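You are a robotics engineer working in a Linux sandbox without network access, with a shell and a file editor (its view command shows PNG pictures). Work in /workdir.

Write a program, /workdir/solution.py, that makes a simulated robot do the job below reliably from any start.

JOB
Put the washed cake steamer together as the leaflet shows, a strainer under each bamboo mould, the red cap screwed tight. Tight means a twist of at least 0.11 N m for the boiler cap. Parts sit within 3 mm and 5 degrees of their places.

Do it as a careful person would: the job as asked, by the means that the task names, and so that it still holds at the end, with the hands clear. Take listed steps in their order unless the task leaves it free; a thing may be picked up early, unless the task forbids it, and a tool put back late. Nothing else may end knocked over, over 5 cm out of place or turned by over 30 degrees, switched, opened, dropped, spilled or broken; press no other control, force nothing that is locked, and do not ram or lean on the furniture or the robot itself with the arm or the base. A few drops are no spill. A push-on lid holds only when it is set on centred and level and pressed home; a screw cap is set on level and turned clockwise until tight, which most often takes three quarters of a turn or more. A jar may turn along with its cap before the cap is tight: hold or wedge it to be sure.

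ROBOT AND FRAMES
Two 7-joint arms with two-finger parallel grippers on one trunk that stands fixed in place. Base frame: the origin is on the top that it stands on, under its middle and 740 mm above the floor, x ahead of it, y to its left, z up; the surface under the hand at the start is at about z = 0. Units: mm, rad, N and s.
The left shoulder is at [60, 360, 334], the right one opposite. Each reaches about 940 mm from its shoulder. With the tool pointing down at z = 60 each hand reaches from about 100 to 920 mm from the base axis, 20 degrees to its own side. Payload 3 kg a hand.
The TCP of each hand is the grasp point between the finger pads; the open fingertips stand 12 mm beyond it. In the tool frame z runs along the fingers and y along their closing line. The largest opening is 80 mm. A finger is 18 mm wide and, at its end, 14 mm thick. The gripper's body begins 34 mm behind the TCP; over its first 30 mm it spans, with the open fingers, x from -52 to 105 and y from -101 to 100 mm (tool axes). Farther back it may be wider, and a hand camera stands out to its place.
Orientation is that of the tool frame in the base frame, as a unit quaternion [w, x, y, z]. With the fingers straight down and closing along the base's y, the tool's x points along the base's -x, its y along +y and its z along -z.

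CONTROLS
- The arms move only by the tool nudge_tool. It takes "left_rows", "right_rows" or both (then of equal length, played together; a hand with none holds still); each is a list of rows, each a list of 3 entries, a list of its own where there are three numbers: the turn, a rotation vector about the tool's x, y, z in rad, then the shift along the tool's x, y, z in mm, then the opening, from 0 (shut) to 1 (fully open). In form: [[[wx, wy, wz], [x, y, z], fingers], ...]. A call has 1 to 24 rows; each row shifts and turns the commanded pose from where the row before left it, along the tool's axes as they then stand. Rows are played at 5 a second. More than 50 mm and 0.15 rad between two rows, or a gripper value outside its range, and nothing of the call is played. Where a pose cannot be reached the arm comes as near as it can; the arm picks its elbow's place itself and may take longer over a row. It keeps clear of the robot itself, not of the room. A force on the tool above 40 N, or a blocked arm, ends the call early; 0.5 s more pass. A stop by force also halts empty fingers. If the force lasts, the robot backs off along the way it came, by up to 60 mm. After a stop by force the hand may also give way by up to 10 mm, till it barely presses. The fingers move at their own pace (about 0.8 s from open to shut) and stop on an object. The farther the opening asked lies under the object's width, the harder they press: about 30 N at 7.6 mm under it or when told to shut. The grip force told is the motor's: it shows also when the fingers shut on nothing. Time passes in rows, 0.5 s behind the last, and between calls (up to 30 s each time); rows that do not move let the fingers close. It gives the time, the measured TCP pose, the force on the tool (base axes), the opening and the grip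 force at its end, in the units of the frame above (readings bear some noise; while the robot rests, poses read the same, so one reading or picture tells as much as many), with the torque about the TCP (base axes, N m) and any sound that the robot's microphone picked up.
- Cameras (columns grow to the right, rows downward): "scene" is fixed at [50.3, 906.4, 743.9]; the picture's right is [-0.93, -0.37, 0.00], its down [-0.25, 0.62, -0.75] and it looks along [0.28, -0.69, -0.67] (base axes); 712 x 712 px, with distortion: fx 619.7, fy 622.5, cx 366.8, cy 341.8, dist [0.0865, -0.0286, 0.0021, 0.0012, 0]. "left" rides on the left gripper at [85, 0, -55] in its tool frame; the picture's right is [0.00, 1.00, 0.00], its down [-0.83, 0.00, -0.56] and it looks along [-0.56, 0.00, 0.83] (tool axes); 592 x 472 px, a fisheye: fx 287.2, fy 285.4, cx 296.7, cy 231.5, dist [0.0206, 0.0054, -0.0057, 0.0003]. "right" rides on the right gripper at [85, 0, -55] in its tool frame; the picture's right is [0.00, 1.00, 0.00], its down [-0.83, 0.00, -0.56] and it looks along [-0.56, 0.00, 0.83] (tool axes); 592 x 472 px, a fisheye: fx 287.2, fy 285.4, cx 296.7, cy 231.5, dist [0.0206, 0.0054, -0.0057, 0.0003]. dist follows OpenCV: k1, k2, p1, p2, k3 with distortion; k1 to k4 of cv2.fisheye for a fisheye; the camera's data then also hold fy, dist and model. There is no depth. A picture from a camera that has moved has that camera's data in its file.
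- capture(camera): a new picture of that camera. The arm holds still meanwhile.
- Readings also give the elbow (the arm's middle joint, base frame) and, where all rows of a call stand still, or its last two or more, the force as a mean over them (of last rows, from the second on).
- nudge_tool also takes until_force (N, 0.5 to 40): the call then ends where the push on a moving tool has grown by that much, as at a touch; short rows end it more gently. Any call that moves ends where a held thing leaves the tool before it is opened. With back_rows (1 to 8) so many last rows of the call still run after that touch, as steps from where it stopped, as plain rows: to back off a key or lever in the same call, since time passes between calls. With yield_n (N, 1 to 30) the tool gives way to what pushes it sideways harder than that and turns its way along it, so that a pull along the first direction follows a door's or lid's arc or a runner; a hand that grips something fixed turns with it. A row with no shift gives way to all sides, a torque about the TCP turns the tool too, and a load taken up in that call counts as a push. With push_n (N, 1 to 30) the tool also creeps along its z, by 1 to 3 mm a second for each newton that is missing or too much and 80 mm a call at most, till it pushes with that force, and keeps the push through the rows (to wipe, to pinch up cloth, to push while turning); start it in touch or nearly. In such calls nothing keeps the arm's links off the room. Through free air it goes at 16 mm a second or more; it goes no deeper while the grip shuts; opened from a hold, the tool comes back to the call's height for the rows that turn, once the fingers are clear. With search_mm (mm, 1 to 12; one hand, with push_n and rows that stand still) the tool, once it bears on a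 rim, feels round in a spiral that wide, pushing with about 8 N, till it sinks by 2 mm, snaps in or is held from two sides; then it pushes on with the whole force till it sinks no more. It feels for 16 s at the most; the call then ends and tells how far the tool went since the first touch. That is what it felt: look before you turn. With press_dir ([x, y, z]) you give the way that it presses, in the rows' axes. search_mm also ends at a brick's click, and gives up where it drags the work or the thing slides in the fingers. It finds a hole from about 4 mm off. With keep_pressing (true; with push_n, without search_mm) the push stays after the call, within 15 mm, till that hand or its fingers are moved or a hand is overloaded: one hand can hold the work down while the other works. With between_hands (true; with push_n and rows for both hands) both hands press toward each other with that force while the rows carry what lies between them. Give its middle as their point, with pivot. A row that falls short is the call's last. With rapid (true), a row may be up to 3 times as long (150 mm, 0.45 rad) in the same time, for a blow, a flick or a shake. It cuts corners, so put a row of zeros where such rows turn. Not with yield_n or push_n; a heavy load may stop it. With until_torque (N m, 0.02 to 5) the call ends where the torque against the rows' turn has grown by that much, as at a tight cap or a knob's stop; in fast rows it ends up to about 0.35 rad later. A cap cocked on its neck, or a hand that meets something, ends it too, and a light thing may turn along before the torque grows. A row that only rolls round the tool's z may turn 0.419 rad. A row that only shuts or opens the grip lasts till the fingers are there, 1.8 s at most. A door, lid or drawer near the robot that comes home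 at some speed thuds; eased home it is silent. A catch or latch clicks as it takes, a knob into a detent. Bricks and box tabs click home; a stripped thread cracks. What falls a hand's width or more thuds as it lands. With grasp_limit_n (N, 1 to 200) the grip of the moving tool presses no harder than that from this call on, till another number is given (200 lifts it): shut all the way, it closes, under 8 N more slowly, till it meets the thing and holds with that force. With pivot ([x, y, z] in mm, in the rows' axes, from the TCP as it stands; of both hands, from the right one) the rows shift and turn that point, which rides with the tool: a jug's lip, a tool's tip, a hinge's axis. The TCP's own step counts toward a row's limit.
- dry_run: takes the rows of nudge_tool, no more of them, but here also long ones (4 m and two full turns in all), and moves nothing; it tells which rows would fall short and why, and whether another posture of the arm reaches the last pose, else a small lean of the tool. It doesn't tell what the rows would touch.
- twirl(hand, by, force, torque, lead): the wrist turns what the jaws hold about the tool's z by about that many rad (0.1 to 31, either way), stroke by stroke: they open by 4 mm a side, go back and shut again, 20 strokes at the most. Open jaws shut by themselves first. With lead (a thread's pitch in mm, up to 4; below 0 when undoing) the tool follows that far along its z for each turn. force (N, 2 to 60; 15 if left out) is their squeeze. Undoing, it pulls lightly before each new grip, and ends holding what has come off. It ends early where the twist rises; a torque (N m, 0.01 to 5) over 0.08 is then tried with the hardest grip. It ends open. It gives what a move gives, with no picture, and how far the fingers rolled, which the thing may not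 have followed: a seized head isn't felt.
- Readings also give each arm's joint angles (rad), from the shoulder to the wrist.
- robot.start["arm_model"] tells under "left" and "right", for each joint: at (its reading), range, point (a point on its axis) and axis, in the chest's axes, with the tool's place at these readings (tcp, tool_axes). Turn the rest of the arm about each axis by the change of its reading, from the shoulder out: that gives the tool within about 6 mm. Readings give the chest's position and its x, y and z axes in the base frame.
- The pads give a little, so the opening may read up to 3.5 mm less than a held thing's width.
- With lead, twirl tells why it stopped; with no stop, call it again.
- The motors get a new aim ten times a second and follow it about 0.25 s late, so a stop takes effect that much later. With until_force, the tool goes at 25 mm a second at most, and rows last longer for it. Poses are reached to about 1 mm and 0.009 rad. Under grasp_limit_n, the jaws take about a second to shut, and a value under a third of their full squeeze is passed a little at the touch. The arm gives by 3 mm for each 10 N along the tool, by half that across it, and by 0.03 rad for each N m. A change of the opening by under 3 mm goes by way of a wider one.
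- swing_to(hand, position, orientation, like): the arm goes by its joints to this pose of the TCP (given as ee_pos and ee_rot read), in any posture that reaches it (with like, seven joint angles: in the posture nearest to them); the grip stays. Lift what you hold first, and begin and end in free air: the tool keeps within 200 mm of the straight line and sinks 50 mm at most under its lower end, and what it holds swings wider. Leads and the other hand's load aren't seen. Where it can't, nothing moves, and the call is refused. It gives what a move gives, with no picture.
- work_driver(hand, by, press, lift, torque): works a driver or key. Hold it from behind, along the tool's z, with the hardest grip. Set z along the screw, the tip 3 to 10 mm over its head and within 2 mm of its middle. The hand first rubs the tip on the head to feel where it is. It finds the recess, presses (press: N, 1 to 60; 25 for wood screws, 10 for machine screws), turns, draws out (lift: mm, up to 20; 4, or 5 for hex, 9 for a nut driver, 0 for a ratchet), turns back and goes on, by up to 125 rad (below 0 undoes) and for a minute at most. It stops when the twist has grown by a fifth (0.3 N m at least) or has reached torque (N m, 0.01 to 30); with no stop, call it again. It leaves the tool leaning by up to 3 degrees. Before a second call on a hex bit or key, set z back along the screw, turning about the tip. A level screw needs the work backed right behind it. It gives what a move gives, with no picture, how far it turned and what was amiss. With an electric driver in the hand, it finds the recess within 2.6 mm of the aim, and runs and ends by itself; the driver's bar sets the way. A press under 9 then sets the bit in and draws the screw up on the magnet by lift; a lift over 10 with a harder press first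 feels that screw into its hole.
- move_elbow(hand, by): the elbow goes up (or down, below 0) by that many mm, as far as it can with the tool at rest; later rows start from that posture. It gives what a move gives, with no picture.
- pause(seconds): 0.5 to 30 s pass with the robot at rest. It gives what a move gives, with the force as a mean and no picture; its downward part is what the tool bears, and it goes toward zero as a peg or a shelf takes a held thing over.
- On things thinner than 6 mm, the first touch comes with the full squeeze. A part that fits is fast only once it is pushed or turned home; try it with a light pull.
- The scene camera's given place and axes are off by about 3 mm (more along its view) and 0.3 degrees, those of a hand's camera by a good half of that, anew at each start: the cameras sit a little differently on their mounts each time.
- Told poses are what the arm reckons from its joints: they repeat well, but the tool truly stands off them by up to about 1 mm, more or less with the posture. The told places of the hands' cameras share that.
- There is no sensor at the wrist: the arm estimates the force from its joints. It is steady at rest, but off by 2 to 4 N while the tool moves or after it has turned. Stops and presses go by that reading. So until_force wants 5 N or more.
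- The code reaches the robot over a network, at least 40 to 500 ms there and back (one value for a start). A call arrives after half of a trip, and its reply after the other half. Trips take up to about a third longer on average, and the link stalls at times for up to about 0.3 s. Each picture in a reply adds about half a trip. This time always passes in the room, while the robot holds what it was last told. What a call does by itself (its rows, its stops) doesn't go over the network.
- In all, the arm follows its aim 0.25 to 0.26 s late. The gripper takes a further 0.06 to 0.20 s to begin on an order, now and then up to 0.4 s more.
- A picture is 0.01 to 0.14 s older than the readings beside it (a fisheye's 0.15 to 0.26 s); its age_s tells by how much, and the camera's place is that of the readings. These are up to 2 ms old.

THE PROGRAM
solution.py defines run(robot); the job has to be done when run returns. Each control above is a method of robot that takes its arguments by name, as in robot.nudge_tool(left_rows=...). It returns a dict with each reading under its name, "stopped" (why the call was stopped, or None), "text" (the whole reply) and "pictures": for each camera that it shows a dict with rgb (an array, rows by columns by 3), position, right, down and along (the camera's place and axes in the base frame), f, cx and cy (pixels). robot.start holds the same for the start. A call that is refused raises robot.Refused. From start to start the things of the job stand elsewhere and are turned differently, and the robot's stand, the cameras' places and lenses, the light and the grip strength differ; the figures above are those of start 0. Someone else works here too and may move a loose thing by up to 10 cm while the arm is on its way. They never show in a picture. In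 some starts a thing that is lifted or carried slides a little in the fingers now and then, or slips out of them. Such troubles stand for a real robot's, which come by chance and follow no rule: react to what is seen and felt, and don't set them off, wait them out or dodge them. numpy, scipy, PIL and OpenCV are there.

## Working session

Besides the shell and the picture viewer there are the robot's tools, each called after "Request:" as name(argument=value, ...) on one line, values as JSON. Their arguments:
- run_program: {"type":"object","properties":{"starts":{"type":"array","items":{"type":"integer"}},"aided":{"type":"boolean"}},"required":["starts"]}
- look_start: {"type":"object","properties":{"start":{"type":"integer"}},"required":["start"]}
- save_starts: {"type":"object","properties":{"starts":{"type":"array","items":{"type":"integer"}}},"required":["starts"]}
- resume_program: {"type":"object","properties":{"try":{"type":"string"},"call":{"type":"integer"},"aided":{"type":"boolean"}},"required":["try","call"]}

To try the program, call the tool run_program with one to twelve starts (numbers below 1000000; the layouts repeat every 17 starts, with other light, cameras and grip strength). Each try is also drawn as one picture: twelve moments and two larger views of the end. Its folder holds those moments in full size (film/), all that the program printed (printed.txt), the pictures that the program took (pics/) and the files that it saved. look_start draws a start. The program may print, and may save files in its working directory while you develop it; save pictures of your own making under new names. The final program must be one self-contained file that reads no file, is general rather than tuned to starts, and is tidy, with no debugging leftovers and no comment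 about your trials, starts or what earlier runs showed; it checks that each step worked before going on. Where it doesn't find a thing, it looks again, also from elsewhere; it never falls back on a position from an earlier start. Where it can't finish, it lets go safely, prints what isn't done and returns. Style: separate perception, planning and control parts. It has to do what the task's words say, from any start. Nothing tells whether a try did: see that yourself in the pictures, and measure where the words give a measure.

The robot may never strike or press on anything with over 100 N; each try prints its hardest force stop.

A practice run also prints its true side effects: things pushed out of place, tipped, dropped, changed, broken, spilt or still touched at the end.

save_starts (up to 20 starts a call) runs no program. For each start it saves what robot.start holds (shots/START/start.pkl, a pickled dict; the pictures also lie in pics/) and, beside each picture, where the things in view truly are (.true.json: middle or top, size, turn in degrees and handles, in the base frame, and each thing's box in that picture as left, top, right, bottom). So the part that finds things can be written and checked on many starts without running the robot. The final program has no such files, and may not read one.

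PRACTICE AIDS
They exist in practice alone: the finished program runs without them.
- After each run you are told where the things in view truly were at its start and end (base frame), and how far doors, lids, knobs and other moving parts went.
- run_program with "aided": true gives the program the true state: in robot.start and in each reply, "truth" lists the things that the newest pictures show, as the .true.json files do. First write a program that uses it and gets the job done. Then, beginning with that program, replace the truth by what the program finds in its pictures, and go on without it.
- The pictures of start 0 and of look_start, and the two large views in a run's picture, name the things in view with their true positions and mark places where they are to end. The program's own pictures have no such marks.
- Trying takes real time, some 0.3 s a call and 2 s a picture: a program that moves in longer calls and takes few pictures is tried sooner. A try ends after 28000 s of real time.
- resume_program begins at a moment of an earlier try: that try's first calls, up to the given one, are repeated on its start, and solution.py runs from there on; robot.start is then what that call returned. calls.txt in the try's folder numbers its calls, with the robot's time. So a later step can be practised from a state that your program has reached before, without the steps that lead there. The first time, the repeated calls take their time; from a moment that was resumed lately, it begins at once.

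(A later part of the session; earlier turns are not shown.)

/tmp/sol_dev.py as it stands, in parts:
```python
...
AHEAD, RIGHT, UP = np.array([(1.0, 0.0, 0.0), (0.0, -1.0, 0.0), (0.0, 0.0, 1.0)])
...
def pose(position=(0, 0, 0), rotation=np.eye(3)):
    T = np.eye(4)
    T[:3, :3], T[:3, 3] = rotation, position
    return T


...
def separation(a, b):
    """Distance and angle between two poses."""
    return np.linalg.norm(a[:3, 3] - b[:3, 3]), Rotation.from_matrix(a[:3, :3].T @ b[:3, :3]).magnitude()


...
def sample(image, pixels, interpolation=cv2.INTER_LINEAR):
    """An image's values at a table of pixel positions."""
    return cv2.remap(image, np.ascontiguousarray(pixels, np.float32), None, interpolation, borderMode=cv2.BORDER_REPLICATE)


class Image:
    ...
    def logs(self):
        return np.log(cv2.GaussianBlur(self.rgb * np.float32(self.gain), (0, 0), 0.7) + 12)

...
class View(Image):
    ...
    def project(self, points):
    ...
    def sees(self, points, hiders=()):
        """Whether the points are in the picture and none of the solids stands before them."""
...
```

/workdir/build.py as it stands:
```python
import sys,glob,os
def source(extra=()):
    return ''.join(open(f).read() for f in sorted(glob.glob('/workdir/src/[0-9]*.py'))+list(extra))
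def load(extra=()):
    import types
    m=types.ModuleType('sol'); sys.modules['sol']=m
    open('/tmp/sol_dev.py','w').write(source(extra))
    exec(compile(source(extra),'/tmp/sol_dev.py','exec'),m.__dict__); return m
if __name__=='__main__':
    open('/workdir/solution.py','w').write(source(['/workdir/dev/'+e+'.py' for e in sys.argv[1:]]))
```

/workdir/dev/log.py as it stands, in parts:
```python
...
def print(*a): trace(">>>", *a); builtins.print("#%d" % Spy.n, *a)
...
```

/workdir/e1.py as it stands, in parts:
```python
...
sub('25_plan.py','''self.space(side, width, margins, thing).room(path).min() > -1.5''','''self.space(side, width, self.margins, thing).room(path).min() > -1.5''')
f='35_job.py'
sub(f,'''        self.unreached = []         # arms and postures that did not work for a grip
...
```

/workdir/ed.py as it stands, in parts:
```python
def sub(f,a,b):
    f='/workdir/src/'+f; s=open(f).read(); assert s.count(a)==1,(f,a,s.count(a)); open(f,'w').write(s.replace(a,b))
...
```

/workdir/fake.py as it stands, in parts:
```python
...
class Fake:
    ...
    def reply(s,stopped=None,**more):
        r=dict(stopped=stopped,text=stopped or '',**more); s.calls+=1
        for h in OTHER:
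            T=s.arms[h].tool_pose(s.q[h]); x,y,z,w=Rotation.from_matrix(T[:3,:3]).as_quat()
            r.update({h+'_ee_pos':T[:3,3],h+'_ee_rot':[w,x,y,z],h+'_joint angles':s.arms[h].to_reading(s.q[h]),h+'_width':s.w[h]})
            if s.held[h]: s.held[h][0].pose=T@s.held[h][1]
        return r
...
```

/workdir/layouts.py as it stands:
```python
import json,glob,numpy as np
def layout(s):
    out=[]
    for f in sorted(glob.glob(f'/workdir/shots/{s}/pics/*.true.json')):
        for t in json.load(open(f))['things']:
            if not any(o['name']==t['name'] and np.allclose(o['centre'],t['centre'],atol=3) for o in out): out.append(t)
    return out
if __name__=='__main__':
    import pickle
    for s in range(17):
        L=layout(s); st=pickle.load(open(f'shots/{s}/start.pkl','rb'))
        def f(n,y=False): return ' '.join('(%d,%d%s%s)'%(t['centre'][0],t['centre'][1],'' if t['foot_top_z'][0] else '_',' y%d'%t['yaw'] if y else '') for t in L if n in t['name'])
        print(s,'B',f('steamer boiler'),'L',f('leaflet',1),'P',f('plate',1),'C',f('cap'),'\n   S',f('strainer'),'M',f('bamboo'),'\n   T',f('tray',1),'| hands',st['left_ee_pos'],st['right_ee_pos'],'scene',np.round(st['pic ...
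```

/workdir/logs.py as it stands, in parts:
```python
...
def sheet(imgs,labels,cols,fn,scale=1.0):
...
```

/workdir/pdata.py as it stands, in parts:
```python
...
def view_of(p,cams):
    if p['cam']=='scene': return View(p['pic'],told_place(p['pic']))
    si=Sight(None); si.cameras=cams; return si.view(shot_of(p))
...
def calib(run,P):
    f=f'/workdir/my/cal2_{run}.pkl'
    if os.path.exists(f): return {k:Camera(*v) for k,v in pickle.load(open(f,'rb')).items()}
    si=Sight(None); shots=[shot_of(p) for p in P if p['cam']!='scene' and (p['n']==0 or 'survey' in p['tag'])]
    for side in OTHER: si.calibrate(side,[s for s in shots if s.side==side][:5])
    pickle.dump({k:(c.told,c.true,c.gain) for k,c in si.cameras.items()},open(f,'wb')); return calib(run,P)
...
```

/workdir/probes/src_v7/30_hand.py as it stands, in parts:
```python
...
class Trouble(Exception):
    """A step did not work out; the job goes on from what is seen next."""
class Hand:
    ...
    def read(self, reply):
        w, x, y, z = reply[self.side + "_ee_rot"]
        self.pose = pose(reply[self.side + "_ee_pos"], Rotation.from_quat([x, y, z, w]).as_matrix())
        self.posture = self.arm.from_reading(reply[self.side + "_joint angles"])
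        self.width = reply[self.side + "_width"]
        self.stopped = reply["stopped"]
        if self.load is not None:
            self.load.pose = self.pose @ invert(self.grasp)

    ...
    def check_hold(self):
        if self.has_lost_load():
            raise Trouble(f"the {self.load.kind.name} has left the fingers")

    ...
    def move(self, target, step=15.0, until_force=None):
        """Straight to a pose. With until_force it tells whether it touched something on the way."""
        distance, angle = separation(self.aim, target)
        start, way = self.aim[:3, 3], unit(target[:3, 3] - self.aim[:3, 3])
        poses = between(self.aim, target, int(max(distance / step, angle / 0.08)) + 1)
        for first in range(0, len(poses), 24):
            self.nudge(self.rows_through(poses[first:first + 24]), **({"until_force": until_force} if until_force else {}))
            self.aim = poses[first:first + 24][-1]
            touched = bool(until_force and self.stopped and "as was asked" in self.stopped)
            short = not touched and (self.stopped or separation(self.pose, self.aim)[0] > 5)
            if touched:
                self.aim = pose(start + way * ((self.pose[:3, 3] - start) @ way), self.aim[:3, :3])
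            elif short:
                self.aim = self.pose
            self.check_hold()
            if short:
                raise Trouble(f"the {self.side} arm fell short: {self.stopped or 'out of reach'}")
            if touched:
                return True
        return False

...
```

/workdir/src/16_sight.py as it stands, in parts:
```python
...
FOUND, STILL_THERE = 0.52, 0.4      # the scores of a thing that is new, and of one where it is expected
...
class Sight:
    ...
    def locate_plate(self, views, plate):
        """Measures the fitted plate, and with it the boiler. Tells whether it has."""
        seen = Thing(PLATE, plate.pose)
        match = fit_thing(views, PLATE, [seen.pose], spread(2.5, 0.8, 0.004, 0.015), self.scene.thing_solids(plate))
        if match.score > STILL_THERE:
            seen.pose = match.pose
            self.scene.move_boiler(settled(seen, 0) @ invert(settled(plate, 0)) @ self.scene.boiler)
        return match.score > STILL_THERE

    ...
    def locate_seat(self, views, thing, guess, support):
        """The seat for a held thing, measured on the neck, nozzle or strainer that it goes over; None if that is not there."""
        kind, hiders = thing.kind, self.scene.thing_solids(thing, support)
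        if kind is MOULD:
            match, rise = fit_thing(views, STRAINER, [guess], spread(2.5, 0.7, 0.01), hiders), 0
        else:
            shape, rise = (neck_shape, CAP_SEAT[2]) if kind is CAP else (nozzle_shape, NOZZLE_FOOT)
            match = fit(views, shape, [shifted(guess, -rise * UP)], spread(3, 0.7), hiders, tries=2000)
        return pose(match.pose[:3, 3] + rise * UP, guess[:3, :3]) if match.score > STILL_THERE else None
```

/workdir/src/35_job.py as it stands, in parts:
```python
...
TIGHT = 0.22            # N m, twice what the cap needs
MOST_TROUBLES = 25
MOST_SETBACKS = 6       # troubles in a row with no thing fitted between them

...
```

```bash
cd /workdir && grep -rh -A4 "run/take nudge.*out of reach, appr" runs/*/printed.txt | cut -c1-520 | head -30; cat fake.py | sed -n 1,140p
```

```text
  #116 t271 run/take nudge r 6 rows {'until_force': 10} [216.0, 349.2, 42.5] w44.9 F[-0.1, -0.1, 0.0] right hand out of reach, approached as far as the arm can: row 1 (row 1: the arm would meet the robot's body; short by 4.0 mm and 0.0 rad)
  #117 t272 take/grip nudge r 1 rows  [216.0, 349.2, 42.4] w0.0 F[-0.2, -0.5, 0.1] 
the fingers shut to 0 mm, which is no strainer
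  #118 t0 run/recover captu r  
  #119 t274 run/recover nudge r 1 rows  [216.0, 349.2, 42.4] w49.9 F[0.2, -0.3, 0.2] 
--
  #146 t312 run/take nudge r 6 rows {'until_force': 10} [215.7, 349.5, 43.2] w44.9 F[0.0, -0.2, 0.1] right hand out of reach, approached as far as the arm can: row 1 (row 1: the arm would meet the robot's body; short by 4.0 mm and 0.0 rad)
  #147 t314 take/grip nudge r 1 rows  [215.8, 349.5, 43.2] w0.0 F[-0.1, -0.2, 0.2] 
the fingers shut to 0 mm, which is no strainer
  #148 t0 run/recover captu r  
  #149 t316 run/recover nudge r 1 rows  [215.8, 349.5, 43.2] w50.2 F[-0.3, 0.1, 0.2] 
--
  #176 t355 run/take nudge r 6 rows {'until_force': 10} [216.1, 349.0, 39.9] w45.2 F[-0.3, -0.3, 0.7] right hand out of reach, approached as far as the arm can: row 2 (row 2: the arm would meet the robot's body; short by 4.0 mm and 0.0 rad)
  #177 t356 take/grip nudge r 1 rows  [216.1, 348.9, 39.9] w0.0 F[-0.3, -0.6, 0.8] 
the fingers shut to 0 mm, which is no strainer
  #178 t0 run/recover captu r  
  #179 t358 run/recover nudge r 1 rows  [216.1, 348.9, 39.8] w49.6 F[-0.2, -0.6, 0.6] 
--
  #204 t394 run/take nudge r 6 rows {'until_force': 10} [216.2, 349.1, 43.2] w44.7 F[-0.2, 0.2, 0.0] right hand out of reach, approached as far as the arm can: row 1 (row 1: the arm would meet the robot's body; short by 4.0 mm and 0.0 rad)
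  #205 t395 take/grip nudge r 1 rows  [216.4, 349.0, 43.0] w0.0 F[-0.1, 0.1, 0.3] 
the fingers shut to 0 mm, which is no strainer
  #206 t0 run/recover captu r  
  #207 t397 run/recover nudge r 1 rows  [216.4, 349.1, 43.0] w49.9 F[-0.1, -0.1, 0.2] 
--
  #233 t434 run/take nudge r 6 rows {'until_force': 10} [216.2, 349.0, 42.7] w44.9 F[-0.1, 0.0, 0.1] right hand out of reach, approached as far as the arm can: row 1 (row 1: the arm would meet the robot's body; short by 3.0 mm and 0.0 rad)
  #234 t436 take/grip nudge r 1 rows  [216.2, 349.0, 42.6] w0.0 F[-0.2, -0.1, 0.2] 
the fingers shut to 0 mm, which is no strainer
  #235 t0 run/recover captu r  
  #236 t438 run/recover nudge r 1 rows  [216.2, 349.0, 42.6] w50.2 F[-0.3, -0.3, 0.1] 
--
"""A kinematic stand-in for the robot, to test planning and the control flow."""
import build,pickle,sys,time,numpy as np
from layouts import layout
import os
S=build.load(['/workdir/dev/truthsight.py']+['/workdir/dev/drop.py']*('DROP' in os.environ)); globals().update({k:v for k,v in S.__dict__.items() if not k.startswith('__')})
KINDS={"boiler cap":CAP,"nozzle plate":PLATE,"steam strainer":STRAINER,"bamboo mould":MOULD}
EXTRA={0:[(54,96)],2:[(113,232)]}
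class Fake:
    class Refused(Exception): pass
    def __init__(s,n,drops=0.0,seed=0):
        s.start=st=pickle.load(open(f'shots/{n}/start.pkl','rb')); s.rng=np.random.default_rng(seed); s.drops=drops
        s.arms={h:Arm(h,st['arm_model'][h],np.array(st['chest position'])) for h in OTHER}
        s.q={h:s.arms[h].from_reading(st[h+'_joint angles']) for h in OTHER}; s.w={h:80.0 for h in OTHER}
        s.aim={h:s.arms[h].tool_pose(s.q[h]) for h in OTHER}
        s.held={h:None for h in OTHER}; s.calls=s.pics=s.turned=0; s.things=[]; s.trays=[]
        for t in layout(n):
            c,y=t['centre'],np.radians(t['yaw'])
            if 'steamer boiler' in t['name']: s.boiler=pose([c[0],c[1],0],turn_z(y))
            elif 'leaflet' in t['name']: s.leaflet=pose([c[0],c[1],0],turn_z(y+np.pi/2))@pose([-96.5,0,0])
            elif 'tray' in t['name']: s.trays.append(pose([c[0],c[1],0],turn_z(y+np.pi/2)))
            elif t['name'] in KINDS: s.things.append(Thing(KINDS[t['name']],pose([*c[:2],t['foot_top_z'][0]],turn_z(y))))
        by=s.boiler[1,3]; s.walls=[pose([0,by-560,0],turn_z(-np.pi/2)),pose([797,0,0])]
        if len(s.trays)<2: s.trays.append(pose([350,by+320,0]))
        more=list(EXTRA.get(n,[]))+[(470,by+150)]
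        while sum(t.kind is STRAINER for t in s.things)<4: s.things.append(Thing(STRAINER,pose([*more.pop(0),0])))
        s.scene=Scene(np.array(st['pictures']['scene']['position']),[],s.boiler,s.leaflet,s.trays,s.walls,s.things,True)
        st.update(s.reply())
        for p in st['pictures'].values(): p['fake']=s
    def reply(s,stopped=None,**more):
        r=dict(stopped=stopped,text=stopped or '',**more); s.calls+=1
        for h in OTHER:
            T=s.arms[h].tool_pose(s.q[h]); x,y,z,w=Rotation.from_matrix(T[:3,:3]).as_quat()
            r.update({h+'_ee_pos':T[:3,3],h+'_ee_rot':[w,x,y,z],h+'_joint angles':s.arms[h].to_reading(s.q[h]),h+'_width':s.w[h]})
            if s.held[h]: s.held[h][0].pose=T@s.held[h][1]
        return r
    def swing_to(s,hand,position,orientation,like):
        if s.held[hand] and s.held[hand][0].kind is not PLATE and s.rng.random()<s.drops:
            t=s.held[hand][0]; at=t.middle; s.held[hand]=None; s.w[hand]=0; q=s.rng.integers(1,2+(t.kind is not MOULD))
            for _ in range(200):
                p=at+s.rng.normal(0,45,3); t.pose=pose([p[0],p[1],s.scene.ground(p)],turn_z(s.rng.uniform(0,6.3)))@tipped(t.kind,q*np.pi/2)
                ends=np.array([t.pose[:3,3]+t.pose[:3,2]*k*t.kind.height for k in (0.2,0.5,0.8)])
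                feet=[Solid(pose([60,y,0]),75,0,300) for y in (-360,360)]
                if not s.scene.on_boiler(p) and min(o.distance(ends).min() for o in solids_in(s.scene,t)+feet)>t.kind.radius: break
            print('    drop',t.kind.name,np.round(t.middle),q); s.drops/=3
            return s.reply('the thing left')
        s.q[hand]=s.arms[hand].from_reading(like); s.aim[hand]=s.arms[hand].tool_pose(s.q[hand]); return s.reply()
    def dry_run(s,**kw): return dict(text='every row is in reach')
    def floor(s,t):
        if s.scene.on_boiler(t.middle): return {CAP:109,PLATE:86.5}.get(t.kind,99.5)
        return s.scene.ground(t.middle)
    def nudge_tool(s,until_force=None,**kw):
        h='left' if 'left_rows' in kw else 'right'; rows=kw[h+'_rows']; assert 1<=len(rows)<=24
        for r in rows:
            assert np.linalg.norm(r[1])<=50 and np.linalg.norm(r[0])<=0.15 and 0<=r[2]<=1,r
            s.aim[h]=s.aim[h]@pose(r[1],turn(r[0])); s.q[h]=s.arms[h].track(s.q[h],[s.aim[h]]*2)[0][-1]; T=s.arms[h].tool_pose(s.q[h])
            if r[2]>0.1:
                if s.held[h]:
                    t=s.held[h][0]
                    if lean(t.pose)>0.05: print('    let go',t.kind.name,'at lean %.0f'%np.degrees(lean(t.pose)),'tool lean %.0f'%(180-np.degrees(lean(T))))
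                    t.pose=settled(t,s.floor(t))
                s.held[h]=None; s.w[h]=r[2]*80
            elif not s.held[h]:
                near=[t for t in s.things if solids_of(t)[-5 if t.kind is PLATE else 0].distance(T[None,:3,3])[0]<8]
                s.w[h]=span(near[0].kind,invert(near[0].pose)@T)-1 if near else 0
                if near:
                    at=invert(T)@near[0].pose; s.held[h]=(near[0],pose(rotation=turn(np.cross(at[:3,2],unit(at[:3,2]*([0,1,0] if is_endwise(invert(at)) else [1,0,1])))))@at)
            s.reply(); s.calls-=1
            if until_force and s.held[h]:
                t=s.held[h][0]; low=t.middle[2]-(tipped(t.kind,lean(t.pose))@[0,0,t.kind.height/2,1])[2]
                if low<s.floor(t)+1.2: s.aim[h]=T; return s.reply('the force on the tool changed by as much as was asked')
        return s.reply()
    def twirl(s,hand,by,**kw):
        r=min(by,max(14-s.turned,0.03)); s.turned+=r
        s.aim[hand]=shifted(s.aim[hand],-r/2*UP); s.q[hand]=s.arms[hand].track(s.q[hand],[s.aim[hand]]*2)[0][-1]
        cap=[t for t in s.things if t.kind is CAP][0]; cap.pose=shifted(cap.pose,-r/2*UP)
        return s.reply('the twist at the wrist rose to the torque asked for' if r<by else None,**{'fingers rolled':r})
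    def capture(s,camera):
        s.pics+=1; return dict(pictures={camera:dict(fake=s)})
if __name__=='__main__':
    for n in map(int,sys.argv[2:]):
        f=Fake(n%17,float(sys.argv[1]),n); t0=time.time(); job=Job(f); job.run()
        print(n,'done',[int(st.thing is not None) for st in job.steps],'calls',f.calls,'pics',f.pics,'%.0fs'%(time.time()-t0),flush=True)
```

```bash
cd /workdir && export OMP_NUM_THREADS=1 OPENBLAS_NUM_THREADS=1 && cat > e2.py <<'E'
from ed import *
sub('16_sight.py','''        """The seat for a held thing, measured on the neck, nozzle or strainer that it goes over; None if that is not there."""''',
'''        """The seat for a held thing, measured on the neck, nozzle or strainer that it goes over, unless that is hidden.

        None if that is not there.
        """''')
sub('16_sight.py','''        return pose(match.pose[:3, 3] + rise * UP, guess[:3, :3]) if match.score > STILL_THERE else None''',
'''        if match.score > STILL_THERE:
            return pose(match.pose[:3, 3] + rise * UP, guess[:3, :3])
        return guess if match.in_view < 0.15 else None''')
sub('30_hand.py','''        self.stopped = reply["stopped"]
''','''        self.stopped, self.out_of_reach = reply["stopped"], "out of reach" in reply["text"]
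''')
sub('30_hand.py','''            touched = bool(until_force and self.stopped and "as was asked" in self.stopped)
            short = not touched and (self.stopped or separation(self.pose, self.aim)[0] > 5)
            if touched:
                self.aim = pose(start + way * ((self.pose[:3, 3] - start) @ way), self.aim[:3, :3])
            elif short:
                self.aim = self.pose
            self.check_hold()
            if short:
                raise Trouble(f"the {self.side} arm fell short: {self.stopped or 'out of reach'}")
            if touched:
                return True
''','''            behind = separation(self.pose, self.aim)[0] > 5
            touched = "as was asked" in self.stopped if self.stopped else behind and not self.out_of_reach
            if self.stopped and touched:
                self.aim = pose(start + way * ((self.pose[:3, 3] - start) @ way), self.aim[:3, :3])
            elif self.stopped or (behind and self.out_of_reach):
                self.aim = self.pose
            self.check_hold()
            if touched and until_force:
                return True
            if self.stopped or behind:
                raise Trouble(f"the {self.side} arm fell short: {self.stopped or 'it gets no farther'}")
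''')
sub('35_job.py','''MOST_TROUBLES = 25
MOST_SETBACKS = 6 ''','''MOST_TROUBLES = 30
MOST_SETBACKS = 8 ''')
E
python3 e2.py && python3 fake.py 0.1 3 7 && python3 - <<'E'
import pickle
st=pickle.load(open('/workdir/shots/0/start.pkl','rb')); print(repr(st['text'][:200]), st['stopped'])
E
python3 build.py log drop
```

```text
    drop cap [ 450. -431.   22.] 1
Trouble: the cap has left the fingers
    let go cap at lean 90 tool lean 0
    let go cap at lean 23 tool lean 51
    drop strainer [306. 564.  16.] 1
Trouble: the strainer has left the fingers
    let go strainer at lean 23 tool lean 51
The steamer is put together.
3 done [1, 1, 1, 1, 1, 1, 1, 1, 1, 1] calls 269 pics 118 26s
    drop strainer [ 234. -211.   16.] 1
Trouble: the strainer has left the fingers
Trouble: no way to grip the strainer
Trouble: no way to grip the strainer
Trouble: no way to grip the strainer
Trouble: no way to grip the strainer
Trouble: no way to grip the strainer
Trouble: no way to grip the strainer
Trouble: no way to grip the strainer
Trouble: no way to grip the strainer
Trouble: no way to grip the strainer
Not done: strainer not fitted, mould not fitted, mould not fitted, mould not fitted, mould not fitted
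7 done [1, 1, 1, 1, 1, 0, 0, 0, 0, 0] calls 129 pics 55 71s
'time: 0.0\nleft_ee_pos: [558.5, 43.2, 360.7]\nleft_ee_rot: [0.0, -0.001, 1.0, 0.0]\nleft_wrist_force: [0.0, 0.0, 0.0]\nleft_ft_torque: [0.0, 0.0, 0.0]\nleft_width: 79.9\nleft_gripper_force: 0.1\nleft_joint a' None
```

Request:
run_program(starts=[105,106,107,108], aided=true)

```text
start 105: the program ran to its end; ended at 990 s after 508 calls; force stops 0; side effects: none; picture: runs/023_start105/film.png
truly, at the start (base frame, mm): nozzle plate middle [348.0, 392.0, 26.0], turned 173.0 degrees; steam strainer middle [180.0, 117.0, 10.0], turned -149.0 degrees; bamboo mould middle [346.0, -200.0, 42.0], turned 138.0 degrees; steam strainer middle [268.0, 285.0, 14.0], turned -92.0 degrees; bamboo mould middle [493.0, -387.0, 42.0], turned 100.0 degrees; steam strainer middle [450.0, 228.0, 14.0], turned 77.0 degrees; bamboo mould middle [169.0, -43.0, 38.0], turned 74.0 degrees; steam strainer middle [280.0, 560.0, 10.0], turned 38.0 degrees; bamboo mould middle [303.0, -345.0, 42.0], turned 111.0 degrees; boiler cap middle [407.0, -422.0, 13.0], turned -96.0 degrees; steamer leaflet middle [645.0, 72.0, 133.0], turned -89.0 degrees; mould tray middle [355.0, -295.0, 7.0], turned -90.0 degrees; steamer boiler middle [335.0, 25.0, 57.0], turned -90.0 degrees
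truly, at the end (base frame, mm): nozzle plate middle [334.0, 61.0, 109.0], turned 90.0 degrees; steam strainer middle [292.0, 119.0, 110.0], turned -163.0 degrees; bamboo mould middle [346.0, -200.0, 42.0], turned 138.0 degrees; steam strainer middle [376.0, 119.0, 110.0], turned -122.0 degrees; bamboo mould middle [391.0, 270.0, 42.0], turned 143.0 degrees; steam strainer middle [426.0, 299.0, 20.0], turned 27.0 degrees; bamboo mould middle [169.0, -43.0, 38.0], turned 74.0 degrees; steam strainer middle [292.0, 2.0, 110.0], turned -105.0 degrees; bamboo mould middle [303.0, -345.0, 42.0], turned 111.0 degrees; boiler cap middle [333.0, -75.0, 111.0], turned -16.0 degrees
#34 DROP cap [ 470.2 -250.8  153.5] 100.0
#36 Trouble: the cap has left the fingers
#76 Trouble: the cap is no longer where it was
#174 DROP strainer [390.1 360.6  96.1] 85.0
#176 Trouble: the strainer has left the fingers
#191 Trouble: the strainer is no longer where it was
#293 DROP mould [ 430.5 -389.9   84.8] 85.0
#295 Trouble: the mould has left the fingers
#334 Trouble: the seat for the mould is not where it was
#358 Trouble: the seat for the mould is not where it was
#381 Trouble: the seat for the mould is not where it was
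#404 Trouble: the seat for the mould is not where it was
#427 Trouble: the seat for the mould is not where it was
#450 Trouble: the seat for the mould is not where it was
#473 Trouble: the seat for the mould is not where it was
#496 Trouble: the seat for the mould is not where it was
#508 Not done: mould not fitted, mould not fitted, mould not fitted, mould not fitted
cpu 262 s

start 106: the program ran to its end; ended at 1075 s after 491 calls; force stops 0; side effects: none; picture: runs/023_start106/film.png
truly, at the start (base frame, mm): nozzle plate middle [376.0, 348.0, 26.0], turned -171.0 degrees; steam strainer middle [300.0, 206.0, 14.0], turned -138.0 degrees; bamboo mould middle [282.0, -437.0, 42.0], turned -7.0 degrees; steam strainer middle [216.0, 349.0, 14.0], turned -34.0 degrees; bamboo mould middle [395.0, -383.0, 42.0], turned -115.0 degrees; steam strainer middle [175.0, 413.0, 14.0], turned -78.0 degrees; bamboo mould middle [379.0, -177.0, 42.0], turned 155.0 degrees; steam strainer middle [189.0, -57.0, 10.0], turned 23.0 degrees; bamboo mould middle [199.0, -234.0, 42.0], turned 174.0 degrees; boiler cap middle [327.0, -268.0, 13.0], turned 167.0 degrees; steamer leaflet middle [638.0, 30.0, 133.0], turned -89.0 degrees; steamer boiler middle [335.0, 25.0, 57.0], turned -90.0 degrees; mould tray middle [326.0, -307.0, 7.0], turned -93.0 degrees
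truly, at the end (base frame, mm): nozzle plate middle [333.0, 59.0, 109.0], turned -91.0 degrees; steam strainer middle [374.0, 1.0, 110.0], turned -93.0 degrees; bamboo mould middle [377.0, 115.0, 138.0], turned -112.0 degrees; steam strainer middle [291.0, 2.0, 110.0], turned 34.0 degrees; bamboo mould middle [374.0, 1.0, 138.0], turned -152.0 degrees; steam strainer middle [291.0, 118.0, 110.0], turned -64.0 degrees; bamboo mould middle [290.0, 2.0, 138.0], turned 178.0 degrees; steam strainer middle [376.0, 116.0, 110.0], turned -142.0 degrees; bamboo mould middle [291.0, 118.0, 138.0], turned 137.0 degrees; boiler cap middle [330.0, -76.0, 111.0], turned 100.0 degrees
#27 Trouble: the cap is no longer where it was
#45 DROP cap [ 450.2 -280.1  153.9] 100.0
#47 Trouble: the cap has left the fingers
#65 Trouble: no way to bring the cap to its place
#162 DROP strainer [389.9 360.5  75.7] 85.0
#164 Trouble: the strainer has left the fingers
#315 DROP mould [ 390.3 -360.1  130.5] 85.0
#317 Trouble: the mould has left the fingers
#458 The steamer is put together.
cpu 241 s

start 107: the program ran to its end; ended at 1115 s after 511 calls; force stops 0; side effects: none; picture: runs/023_start107/film.png
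truly, at the start (base frame, mm): nozzle plate middle [411.0, 352.0, 26.0], turned -90.0 degrees; bamboo mould middle [475.0, 4.0, 38.0], turned -35.0 degrees; steam strainer middle [203.0, 368.0, 14.0], turned 178.0 degrees; bamboo mould middle [467.0, -412.0, 42.0], turned -16.0 degrees; steam strainer middle [212.0, 262.0, 14.0], turned 58.0 degrees; bamboo mould middle [323.0, -228.0, 42.0], turned -155.0 degrees; steam strainer middle [154.0, 6.0, 10.0], turned -143.0 degrees; bamboo mould middle [204.0, -257.0, 42.0], turned 97.0 degrees; boiler cap middle [309.0, -319.0, 13.0], turned -112.0 degrees; steamer leaflet middle [670.0, 45.0, 133.0], turned -91.0 degrees; mould tray middle [323.0, -320.0, 7.0], turned -94.0 degrees; steamer boiler middle [335.0, 25.0, 57.0], turned -90.0 degrees
truly, at the end (base frame, mm): nozzle plate middle [334.0, 60.0, 109.0], turned -91.0 degrees; bamboo mould middle [290.0, 3.0, 138.0], turned 79.0 degrees; steam strainer middle [290.0, 3.0, 110.0], turned -130.0 degrees; bamboo mould middle [374.0, 1.0, 138.0], turned 81.0 degrees; steam strainer middle [375.0, 1.0, 110.0], turned 105.0 degrees; bamboo mould middle [376.0, 119.0, 138.0], turned -132.0 degrees; bamboo mould middle [293.0, 119.0, 138.0], turned 60.0 degrees; boiler cap middle [332.0, -75.0, 111.0], turned 16.0 degrees
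#33 DROP cap [ 340.  -370.6  122.8] 85.0
#35 Trouble: the cap has left the fingers
#170 DROP strainer [389.9 359.8  96.4] 85.0
#172 Trouble: the strainer has left the fingers
#200 Trouble: the strainer is no longer where it was
#363 DROP mould [390.  270.3  84.7] 85.0
#365 Trouble: the mould has left the fingers
#501 The steamer is put together.
cpu 279 s

start 108: the program ran to its end; ended at 1100 s after 459 calls; force stops 0; side effects: none; picture: runs/023_start108/film.png
truly, at the start (base frame, mm): nozzle plate middle [420.0, 345.0, 26.0], turned -90.0 degrees; bamboo mould middle [491.0, -33.0, 38.0], turned 38.0 degrees; steam strainer middle [152.0, 115.0, 10.0], turned 154.0 degrees; bamboo mould middle [275.0, -355.0, 42.0], turned 92.0 degrees; steam strainer middle [196.0, 372.0, 14.0], turned 61.0 degrees; bamboo mould middle [460.0, -269.0, 42.0], turned -75.0 degrees; steam strainer middle [282.0, 397.0, 14.0], turned -95.0 degrees; bamboo mould middle [384.0, -382.0, 42.0], turned -16.0 degrees; boiler cap middle [202.0, -247.0, 13.0], turned 68.0 degrees; steamer leaflet middle [657.0, -24.0, 133.0], turned -85.0 degrees; mould tray middle [355.0, -295.0, 7.0], turned -90.0 degrees; steamer boiler middle [335.0, 25.0, 57.0], turned -90.0 degrees
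truly, at the end (base frame, mm): nozzle plate middle [335.0, 61.0, 109.0], turned -90.0 degrees; steam strainer middle [376.0, 2.0, 110.0], turned 165.0 degrees; bamboo mould middle [294.0, 4.0, 138.0], turned 172.0 degrees; bamboo mould middle [293.0, 119.0, 138.0], turned 39.0 degrees; bamboo mould middle [376.0, 1.0, 138.0], turned -45.0 degrees; steam strainer middle [293.0, 3.0, 110.0], turned 173.0 degrees; bamboo mould middle [377.0, 118.0, 138.0], turned 119.0 degrees; boiler cap middle [335.0, -75.0, 111.0], turned -42.0 degrees
#32 DROP cap [279.7 270.   78.5] 85.0
#34 Trouble: the cap has left the fingers
#148 DROP strainer [389.7 440.2 120.4] 85.0
#150 Trouble: the strainer has left the fingers
#157 Trouble: the strainer is the other way up than it seemed
#322 DROP mould [390.3 270.   92.8] 70.0
#324 Trouble: the mould has left the fingers
#458 The steamer is put together.
cpu 237 s
```

```bash
cd /workdir && awk '/^  #17[0-9] /{f=1} /^  #236 /{f=0} f' runs/023_start105/trace.txt | grep -v "dry_r" | sed 's/head pan, tilt: \[[^]]*\]//' | cut -c1-200 | head -120
```

```text
  #170 t432 take/grip/set_fingers nudge r 1 rows  [450.2, 227.7, 27.3] w30.5 F[-0.8, 0.1, 0.6] 
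  #171 t433 take/back_out/move nudge r 5 rows  [449.9, 227.7, 72.5] w30.5 F[0.0, 0.6, -0.5] 
  #172 t435 take/back_out/move nudge r 6 rows  [451.3, 228.5, 132.5] w30.5 F[-0.1, -0.4, -0.6] 
  #173 t439 do/go/travel swing r dq0.020 [396.7, 348.1, 227.1] w30.5 F[-0.2, 0.1, 2.8] 
  #174 t440 do/go/travel swing r dq0.007 [396.7, 348.1, 97.1] w30.5 F[-1.5, 0.6, 2.8] 
>>> DROP strainer [390.1 360.6  96.1] 85.0
  #175 t442 attempt/work/do nudge r 3 rows  [396.5, 347.9, 96.6] w70.5 F[-1.5, 0.5, 3.4] 
  #176 t443 attempt/work/do nudge r 1 rows  [396.6, 347.9, 96.6] w0.0 F[-1.8, 0.6, 3.6] 
>>> Trouble: the strainer has left the fingers
  #177 t445 go/rest/travel swing r dq0.030 [508.7, 56.6, 416.0] w0.0 F[-2.5, 0.6, 1.1] 
  #178 t447 go/rest/travel swing r dq0.007 [379.1, -360.0, 600.3] w0.0 F[-1.4, 1.3, 0.5] 
  #179 t450 shots_over/go/travel swing l dq0.140 [429.5, 360.4, 179.9] w50.0 F[0.2, 1.3, 0.4] 
  #180 t0 search/views_over/shots_over captu l  
      locate strainer [376.1   3.3 103. ] lean 0.0 moved [0. 0. 0.] e0.00 c0.00 v0.00 s0.00 err [ 196.1 -113.7  102.5] (true tilt 0)
      locate strainer [292.1   3.6 102.6] lean 0.0 moved [0. 0. 0.] e0.00 c0.00 v0.00 s0.00 err [ 112.1 -113.4  102.1] (true tilt 0)
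      locate strainer [380.1 121.7  93.5] lean 3.0 moved [ 3.6  2.4 -9.3] e0.31 c0.31 v0.74 s0.31 err [ -45.7 -176.8   83. ] (true tilt 90)
      locate strainer [295.4 121.5  92.1] lean 2.8 moved [  2.9   1.9 -10.4] e0.44 c0.44 v0.75 s0.44 err [115.8   4.7  91.6] (true tilt 0)
      right_way_round strainer [426.2 298.6   4.2] lean 7.7 moved [ 0.1 -0.1  0.1] e0.55 c0.04 v1.00 s0.35 err [ 1.2  0.3 -6.4] (true tilt 90)
      strangers strainer [427.1 299.8  23.3] lean 173.7 moved [-0.7 -0.2  0.4] e0.50 c0.50 v1.00 s0.50 err [ 0.3  0.2 -6.2] (true tilt 90)
      strangers strainer [481.3 229.3  20.7] lean 88.7 moved [-0.2 -2.2  0.7] e0.44 c0.44 v1.00 s0.44 err [ 46.3 -66.7   0.9] (true tilt 90)
      strangers strainer [481.2 229.1  20.6] lean 88.6 moved [-0.1 -0.2 -0. ] e0.44 c0.44 v1.00 s0.44 err [ 46.2 -66.8   0.9] (true tilt 90)
  #181 t463 shots_over/go/travel swing l dq0.058 [489.0, 360.6, 180.6] w50.0 F[0.1, -0.2, 0.0] 
  #182 t0 search/views_over/shots_over captu l  
      locate strainer [376.1   3.3 103. ] lean 0.0 moved [0. 0. 0.] e0.00 c0.00 v0.00 s0.00 err [ 196.1 -113.7  102.5] (true tilt 0)
      locate strainer [292.1   3.6 102.6] lean 0.0 moved [0. 0. 0.] e0.00 c0.00 v0.00 s0.00 err [ 112.1 -113.4  102.1] (true tilt 0)
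      locate strainer [380.6 121.   92.6] lean 3.0 moved [  4.1   1.7 -10.2] e0.34 c0.34 v0.75 s0.34 err [ -45.1 -177.6   82.1] (true tilt 90)
      locate strainer [291.3 120.2 102.5] lean 0.5 moved [-1.2  0.7  0.1] e0.52 c0.52 v0.22 s0.43 err [111.3   3.3 102. ] (true tilt 0)
      right_way_round strainer [427.  299.4   5.3] lean 3.7 moved [1.2 0.6 0.3] e0.51 c0.08 v1.00 s0.34 err [ 0.7 -0.2 -5.2] (true tilt 90)
      strangers strainer [426.6 299.   23.6] lean 175.1 moved [ 1.6  1.4 -0.4] e0.45 c0.45 v1.00 s0.45 err [ 1.1  0.7 -5.9] (true tilt 90)
      strangers strainer [495.5 263.4  15.7] lean 95.1 moved [ 4.1  0.2 -0.3] e0.52 c0.52 v1.00 s0.52 err [ 60.1 -34.9  -5.1] (true tilt 90)
      strangers strainer [495.6 263.6  15.6] lean 96.2 moved [ 0.1  0.1 -0.1] e0.60 c0.60 v1.00 s0.60 err [ 60.2 -35.   -5.4] (true tilt 90)
  #183 t485 put_aside/take/set_fingers nudge r 1 rows  [379.5, -359.6, 600.1] w32.0 F[-0.7, 0.7, 1.3] 
  #184 t487 go/rest/travel swing l dq0.004 [379.7, 359.7, 600.3] w50.0 F[-0.4, 0.8, -0.6] 
  #185 t489 take/go/travel swing r dq0.058 [600.8, -74.0, 381.2] w32.0 F[-0.9, 1.5, 0.4] 
  #186 t491 take/go/travel swing r dq0.025 [485.1, 264.2, 128.9] w32.0 F[-1.3, 1.3, -0.8] 
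  #187 t0 put_aside/take/look captu r  
      locate strainer [499.4 263.5  15.6] lean 98.4 moved [ 3.8 -0.1  0. ] e0.52 c0.52 v1.00 s0.52 err [ 64.1 -34.7  -5.8] (true tilt 90)
      strangers strainer [432.1 289.    4.4] lean 0.3 moved [0.  0.7 0.4] e0.44 c0.42 v1.00 s0.43 err [  6.1 -10.1  -6.1] (true tilt 90)
  #189 t498 feel_way/enter/move nudge r 3 rows {'until_force': 10} [489.0, 264.2, 88.4] w32.0 F[-0.2, -0.8, 0.1] 
  #190 t500 feel_way/enter/move nudge r 3 rows {'until_force': 10} [489.1, 264.4, 55.6] w32.0 F[0.7, 1.2, 0.2] 
  #191 t0 put_aside/take/look captu r  
      locate strainer [499.7 264.4  15.6] lean 99.2 moved [0.3 1.  0. ] e0.35 c0.35 v1.00 s0.35 err [ 64.4 -33.5  -5.9] (true tilt 90)
>>> Trouble: the strainer is no longer where it was
  #192 t502 recover/free_hands/set_fingers nudge r 1 rows  [489.0, 264.4, 55.7] w50.0 F[0.4, 1.0, 0.4] 
  #193 t503 free_hands/back_out/move nudge r 3 rows  [488.9, 264.0, 88.1] w50.0 F[-0.3, 1.6, -0.3] 
  #194 t504 free_hands/back_out/move nudge r 3 rows  [485.4, 263.9, 128.8] w50.0 F[-0.1, 0.8, -0.1] 
  #195 t507 shots_over/go/travel swing r dq0.004 [450.8, 264.3, 176.2] w50.0 F[-1.3, 1.6, -1.0] 
  #196 t0 search/views_over/shots_over captu r  
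      locate strainer [375.8   3.5 102.6] lean 0.8 moved [-0.2  0.2 -0.4] e0.67 c0.67 v0.14 s0.50 err [ 195.8 -113.4  102.1] (true tilt 0)
      SITS strainer [-0.2  0.2  2.6] lean 0.8
  #197 t515 do/take/set_fingers nudge l 1 rows  [380.1, 360.2, 600.1] w45.0 F[0.4, 0.0, 1.0] 
  #198 t517 go/rest/travel swing r dq0.005 [597.8, -127.2, 417.7] w50.0 F[-0.8, 0.3, -0.9] 
  #199 t519 go/rest/travel swing r dq0.010 [379.3, -359.6, 599.9] w50.0 F[-0.1, 0.9, 1.4] 
  #200 t522 take/go/travel swing l dq0.070 [279.8, 564.5, 121.5] w45.0 F[0.4, 0.4, 1.8] 
  #201 t0 do/take/look captu l  
      locate strainer [280.  559.1  -0.2] lean 0.2 moved [ 1.  -0.8  0.3] e0.61 c0.83 v1.00 s0.70 err [ 0.  -0.9 -0.7] (true tilt 0)
  #203 t533 feel_way/enter/move nudge l 4 rows {'until_force': 10} [280.2, 564.3, 62.4] w45.0 F[0.3, -1.4, -0.6] 
  #204 t534 feel_way/enter/move nudge l 2 rows {'until_force': 10} [280.1, 564.1, 42.7] w45.0 F[0.7, 0.3, -0.9] 
  #205 t0 do/take/look captu l  
      locate strainer [280.3 558.9  -0.3] lean 0.2 moved [ 0.4 -0.2 -0.2] e0.70 c0.88 v1.00 s0.77 err [ 0.4 -1.1 -0.8] (true tilt 0)
  #206 t536 feel_way/enter/move nudge l 7 rows {'until_force': 10} [281.1, 564.2, 16.5] w45.0 F[-2.2, 0.2, 2.3] 
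  #207 t538 take/grip/set_fingers nudge l 1 rows  [281.0, 564.2, 16.5] w30.5 F[-2.3, 0.4, 2.4] 
  #208 t539 take/back_out/move nudge l 5 rows  [280.0, 564.1, 61.8] w30.5 F[-1.4, 0.5, 1.5] 
  #209 t541 take/back_out/move nudge l 6 rows  [279.4, 565.1, 121.8] w30.5 F[0.1, -0.4, 1.9] 
  #210 t0 fit_on/bring/look captu l  
      in_hand strainer [279.4 560.  105.4] lean 0.2 moved [0.  0.6 0.3] e0.75 c0.89 v0.89 s0.80 err [ 0.4 -0.9 -0.1] (true tilt 0)
      in_hand strainer [279.4 560.  105.4] lean 0.2 moved [0.  0.6 2.3] e0.75 c0.89 v0.89 s0.80 err [ 0.4 -0.9 -0.1] (true tilt 0)
  #211 t544 bring/go/travel swing l dq0.225 [444.3, 316.3, 148.9] w30.5 F[-1.9, 2.3, 1.5] 
  #212 t546 bring/go/travel swing l dq0.042 [312.8, -33.4, 175.7] w30.5 F[-1.6, 1.8, -0.1] 
  #213 t0 fit_on/over_seat/look captu l  
      in_hand strainer [310.7 -29.3 159.5] lean 0.3 moved [-0.2  0.3  0.3] e0.74 c0.89 v0.88 s0.80 err [0.7 0.7 0. ] (true tilt 0)
      in_hand strainer [310.7 -29.2 159.5] lean 0.4 moved [-0.2  0.4  2.3] e0.74 c0.89 v0.88 s0.80 err [0.7 0.7 0. ] (true tilt 0)
      locate_seat nozzle_shape [292.2   3.5  86.5] yaw 0.0 moved [ 0.1 -0.1 -0.1] e0.84 c0.91 v1.00 s0.87
  #214 t548 fit_on/enter/move nudge l 3 rows  [294.8, -0.4, 175.5] w30.5 F[-1.1, 2.6, -0.4] 
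  #215 t0 fit_on/over_seat/look captu l  
      in_hand strainer [292.5   3.7 159.1] lean 0.3 moved [-0.  0.  0.] e0.74 c0.89 v0.88 s0.80 err [0.5 0.7 0.6] (true tilt 0)
      in_hand strainer [292.5   3.6 158.9] lean 0.4 moved [-0.  -0.1  1.8] e0.75 c0.89 v0.89 s0.81 err [0.5 0.6 0.4] (true tilt 0)
      locate_seat nozzle_shape [292.    3.7  85.6] yaw -0.0 moved [-0.2  0.2 -0.9] e0.72 c0.95 v1.00 s0.81
  #216 t551 fit_on/enter/move nudge l 9 rows {'until_force': 10} [295.0, -0.9, 139.4] w30.5 F[-1.0, -1.2, 0.8] 
  #217 t0 fit_on/over_seat/look captu l  
      in_hand strainer [292.9   2.9 123.1] lean 0.4 moved [ 0.1 -0.1 -0. ] e0.66 c0.90 v0.88 s0.75 err [-0.1 -0.1 -0.4] (true tilt 1)
      in_hand strainer [293.    2.7 123. ] lean 0.6 moved [ 0.1 -0.3  1.8] e0.67 c0.90 v0.90 s0.76 err [-0.  -0.2 -0.5] (true tilt 1)
      locate_seat nozzle_shape [292.1   3.4  85. ] yaw -0.0 moved [ 0.1 -0.2 -0.7] e0.70 c0.95 v1.00 s0.80
  #218 t553 do/fit_on/move nudge l 2 rows {'until_force': 10} [295.1, -1.7, 133.9] w30.5 F[-0.4, -0.2, -0.9] 
  #219 t555 do/fit_on/move nudge l 10 rows {'until_force': 6} [294.7, -1.2, 125.4] w30.5 F[0.4, 0.9, 0.7] stopped in row 5 (left hand): the force on the tool changed by as much as was asked; the comma
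  #220 t556 do/fit_on/move nudge l 4 rows  [295.0, -1.4, 139.2] w30.5 F[2.0, 1.8, 0.2] 
  #221 t0 fit_on/over_seat/look captu l  
      in_hand strainer [292.8   2.6 122.9] lean 0.1 moved [-0. -0.  0.] e0.72 c0.90 v0.88 s0.79 err [0.8 0.6 0.4] (true tilt 0)
      in_hand strainer [292.8   2.5 122.9] lean 0.2 moved [-0.  -0.1  2. ] e0.72 c0.90 v0.88 s0.79 err [0.9 0.6 0.4] (true tilt 0)
      locate_seat nozzle_shape [291.8   3.6  85.1] yaw 0.0 moved [-0.3  0.2  0.1] e0.62 c0.91 v0.94 s0.74
  #222 t558 do/fit_on/move nudge l 2 rows {'until_force': 10} [294.8, -1.5, 133.4] w30.5 F[-1.2, 0.1, 0.4] 
  #223 t560 do/fit_on/move nudge l 10 rows {'until_force': 6} [294.8, -1.6, 116.6] w30.5 F[-1.1, -0.7, 0.6] stopped in row 9 (left hand): the force on the tool changed by as much as was asked; the com
  #224 t561 release/let_go/set_fingers nudge l 1 rows  [294.8, -1.5, 116.5] w45.5 F[-1.2, -0.4, 0.1] 
  #225 t563 fit_on/release/move nudge l 4 rows  [294.4, -0.9, 175.7] w45.5 F[-0.4, -0.7, 0.2] 
  #226 t0 fit_on/release/look captu l  
  #227 t564 release/back_out/move nudge l 3 rows  [313.7, -33.1, 175.4] w45.5 F[-0.8, -0.1, 0.2] 
  #228 t0 fit_on/release/look captu l  
      locate strainer [293.    2.   98.3] lean 0.4 moved [ 0.7 -0.7 -2. ] e0.72 c0.90 v1.00 s0.79 err [ 1.1  0.  -2.2] (true tilt 0)
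      SITS strainer [ 1.2 -1.7  0.3] lean 0.4
  #229 t567 do/take/set_fingers nudge r 1 rows  [380.3, -360.0, 599.7] w45.0 F[-0.2, 0.4, 1.1] 
  #230 t570 go/rest/travel swing l dq0.010 [379.6, 360.3, 600.2] w45.5 F[-0.3, -1.2, 0.6] 
  #231 t572 take/go/travel swing r dq0.004 [536.8, -63.9, 364.5] w45.0 F[-0.4, 1.0, 0.8] 
  #232 t575 take/go/travel swing r dq0.007 [281.4, 281.6, 125.6] w45.0 F[-2.3, 1.4, -1.0] 
  #233 t0 do/take/look captu r  
      locate strainer [267.9 285.5   3.4] lean 0.1 moved [-0.1 -0.4  0.1] e0.79 c0.89 v1.00 s0.83 err [-0.2  0.5 -1.1] (true tilt 0)
  #235 t585 feel_way/enter/move nudge r 5 rows {'until_force': 10} [267.5, 285.2, 65.3] w45.0 F[0.0, 0.5, 0.9] 
```

View /workdir/runs/023_start105/film.png

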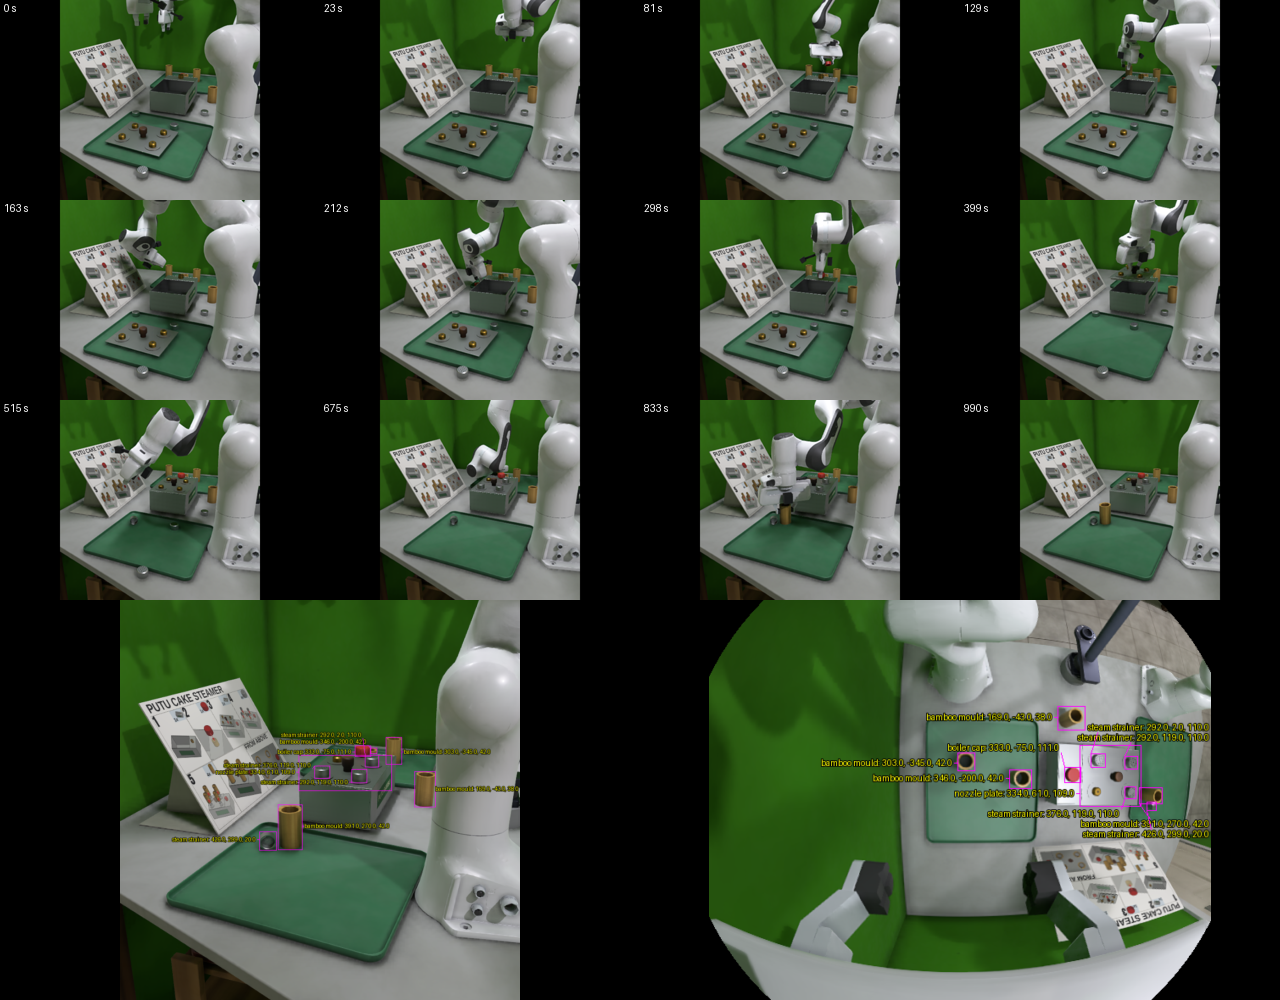

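```bash
cd /workdir && export OMP_NUM_THREADS=1 OPENBLAS_NUM_THREADS=1 && cat > q13.py <<'E'
from pdata import *
import re
# crops of all lying / inverted small things in the drop runs, with truth
ims=[];lab=[];data=[]
for run in sys.argv[2:]:
    st,P=logs.load(run); cams=calib(run,P)
    for p in P:
        if p['cam']=='scene' or not p['truth']: continue
        for t in p['truth']:
            if t['name']==sys.argv[1] and 60<t['tilt']<120 and t['centre'][2]<30:
                v=view_of(p,cams); c=np.array(t['centre'],float); d=np.linalg.norm(v.position-c)
                if d>340 or not v.sees(c[None])[0]: continue
                px=v.project(c[None])[0]; h=287*30/d
                g=np.stack(np.meshgrid(np.arange(200),np.arange(200)),-1)*(2*h/200)+px-h
                ims.append(sample((255*(v.rgb/255)**0.7).astype(np.uint8),g,cv2.INTER_CUBIC)); lab.append(f"{run[9:]} {p['n']} d{d:.0f}")
                if len(ims)==1: print(t)
print(len(ims)); logs.sheet(ims[:36],lab,6,'my/a.png')
E
python3 q13.py "steam strainer" 023_start105 023_start106 023_start107 023_start108 016_start73 016_start74
```

```text
{'name': 'steam strainer', 'centre': [426.0, 299.0, 20.0], 'size': [32.0, 32.0, 19.0], 'yaw': 27.0, 'tilt': 90, 'foot_top_z': [0.0, 40.0]}
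110
```

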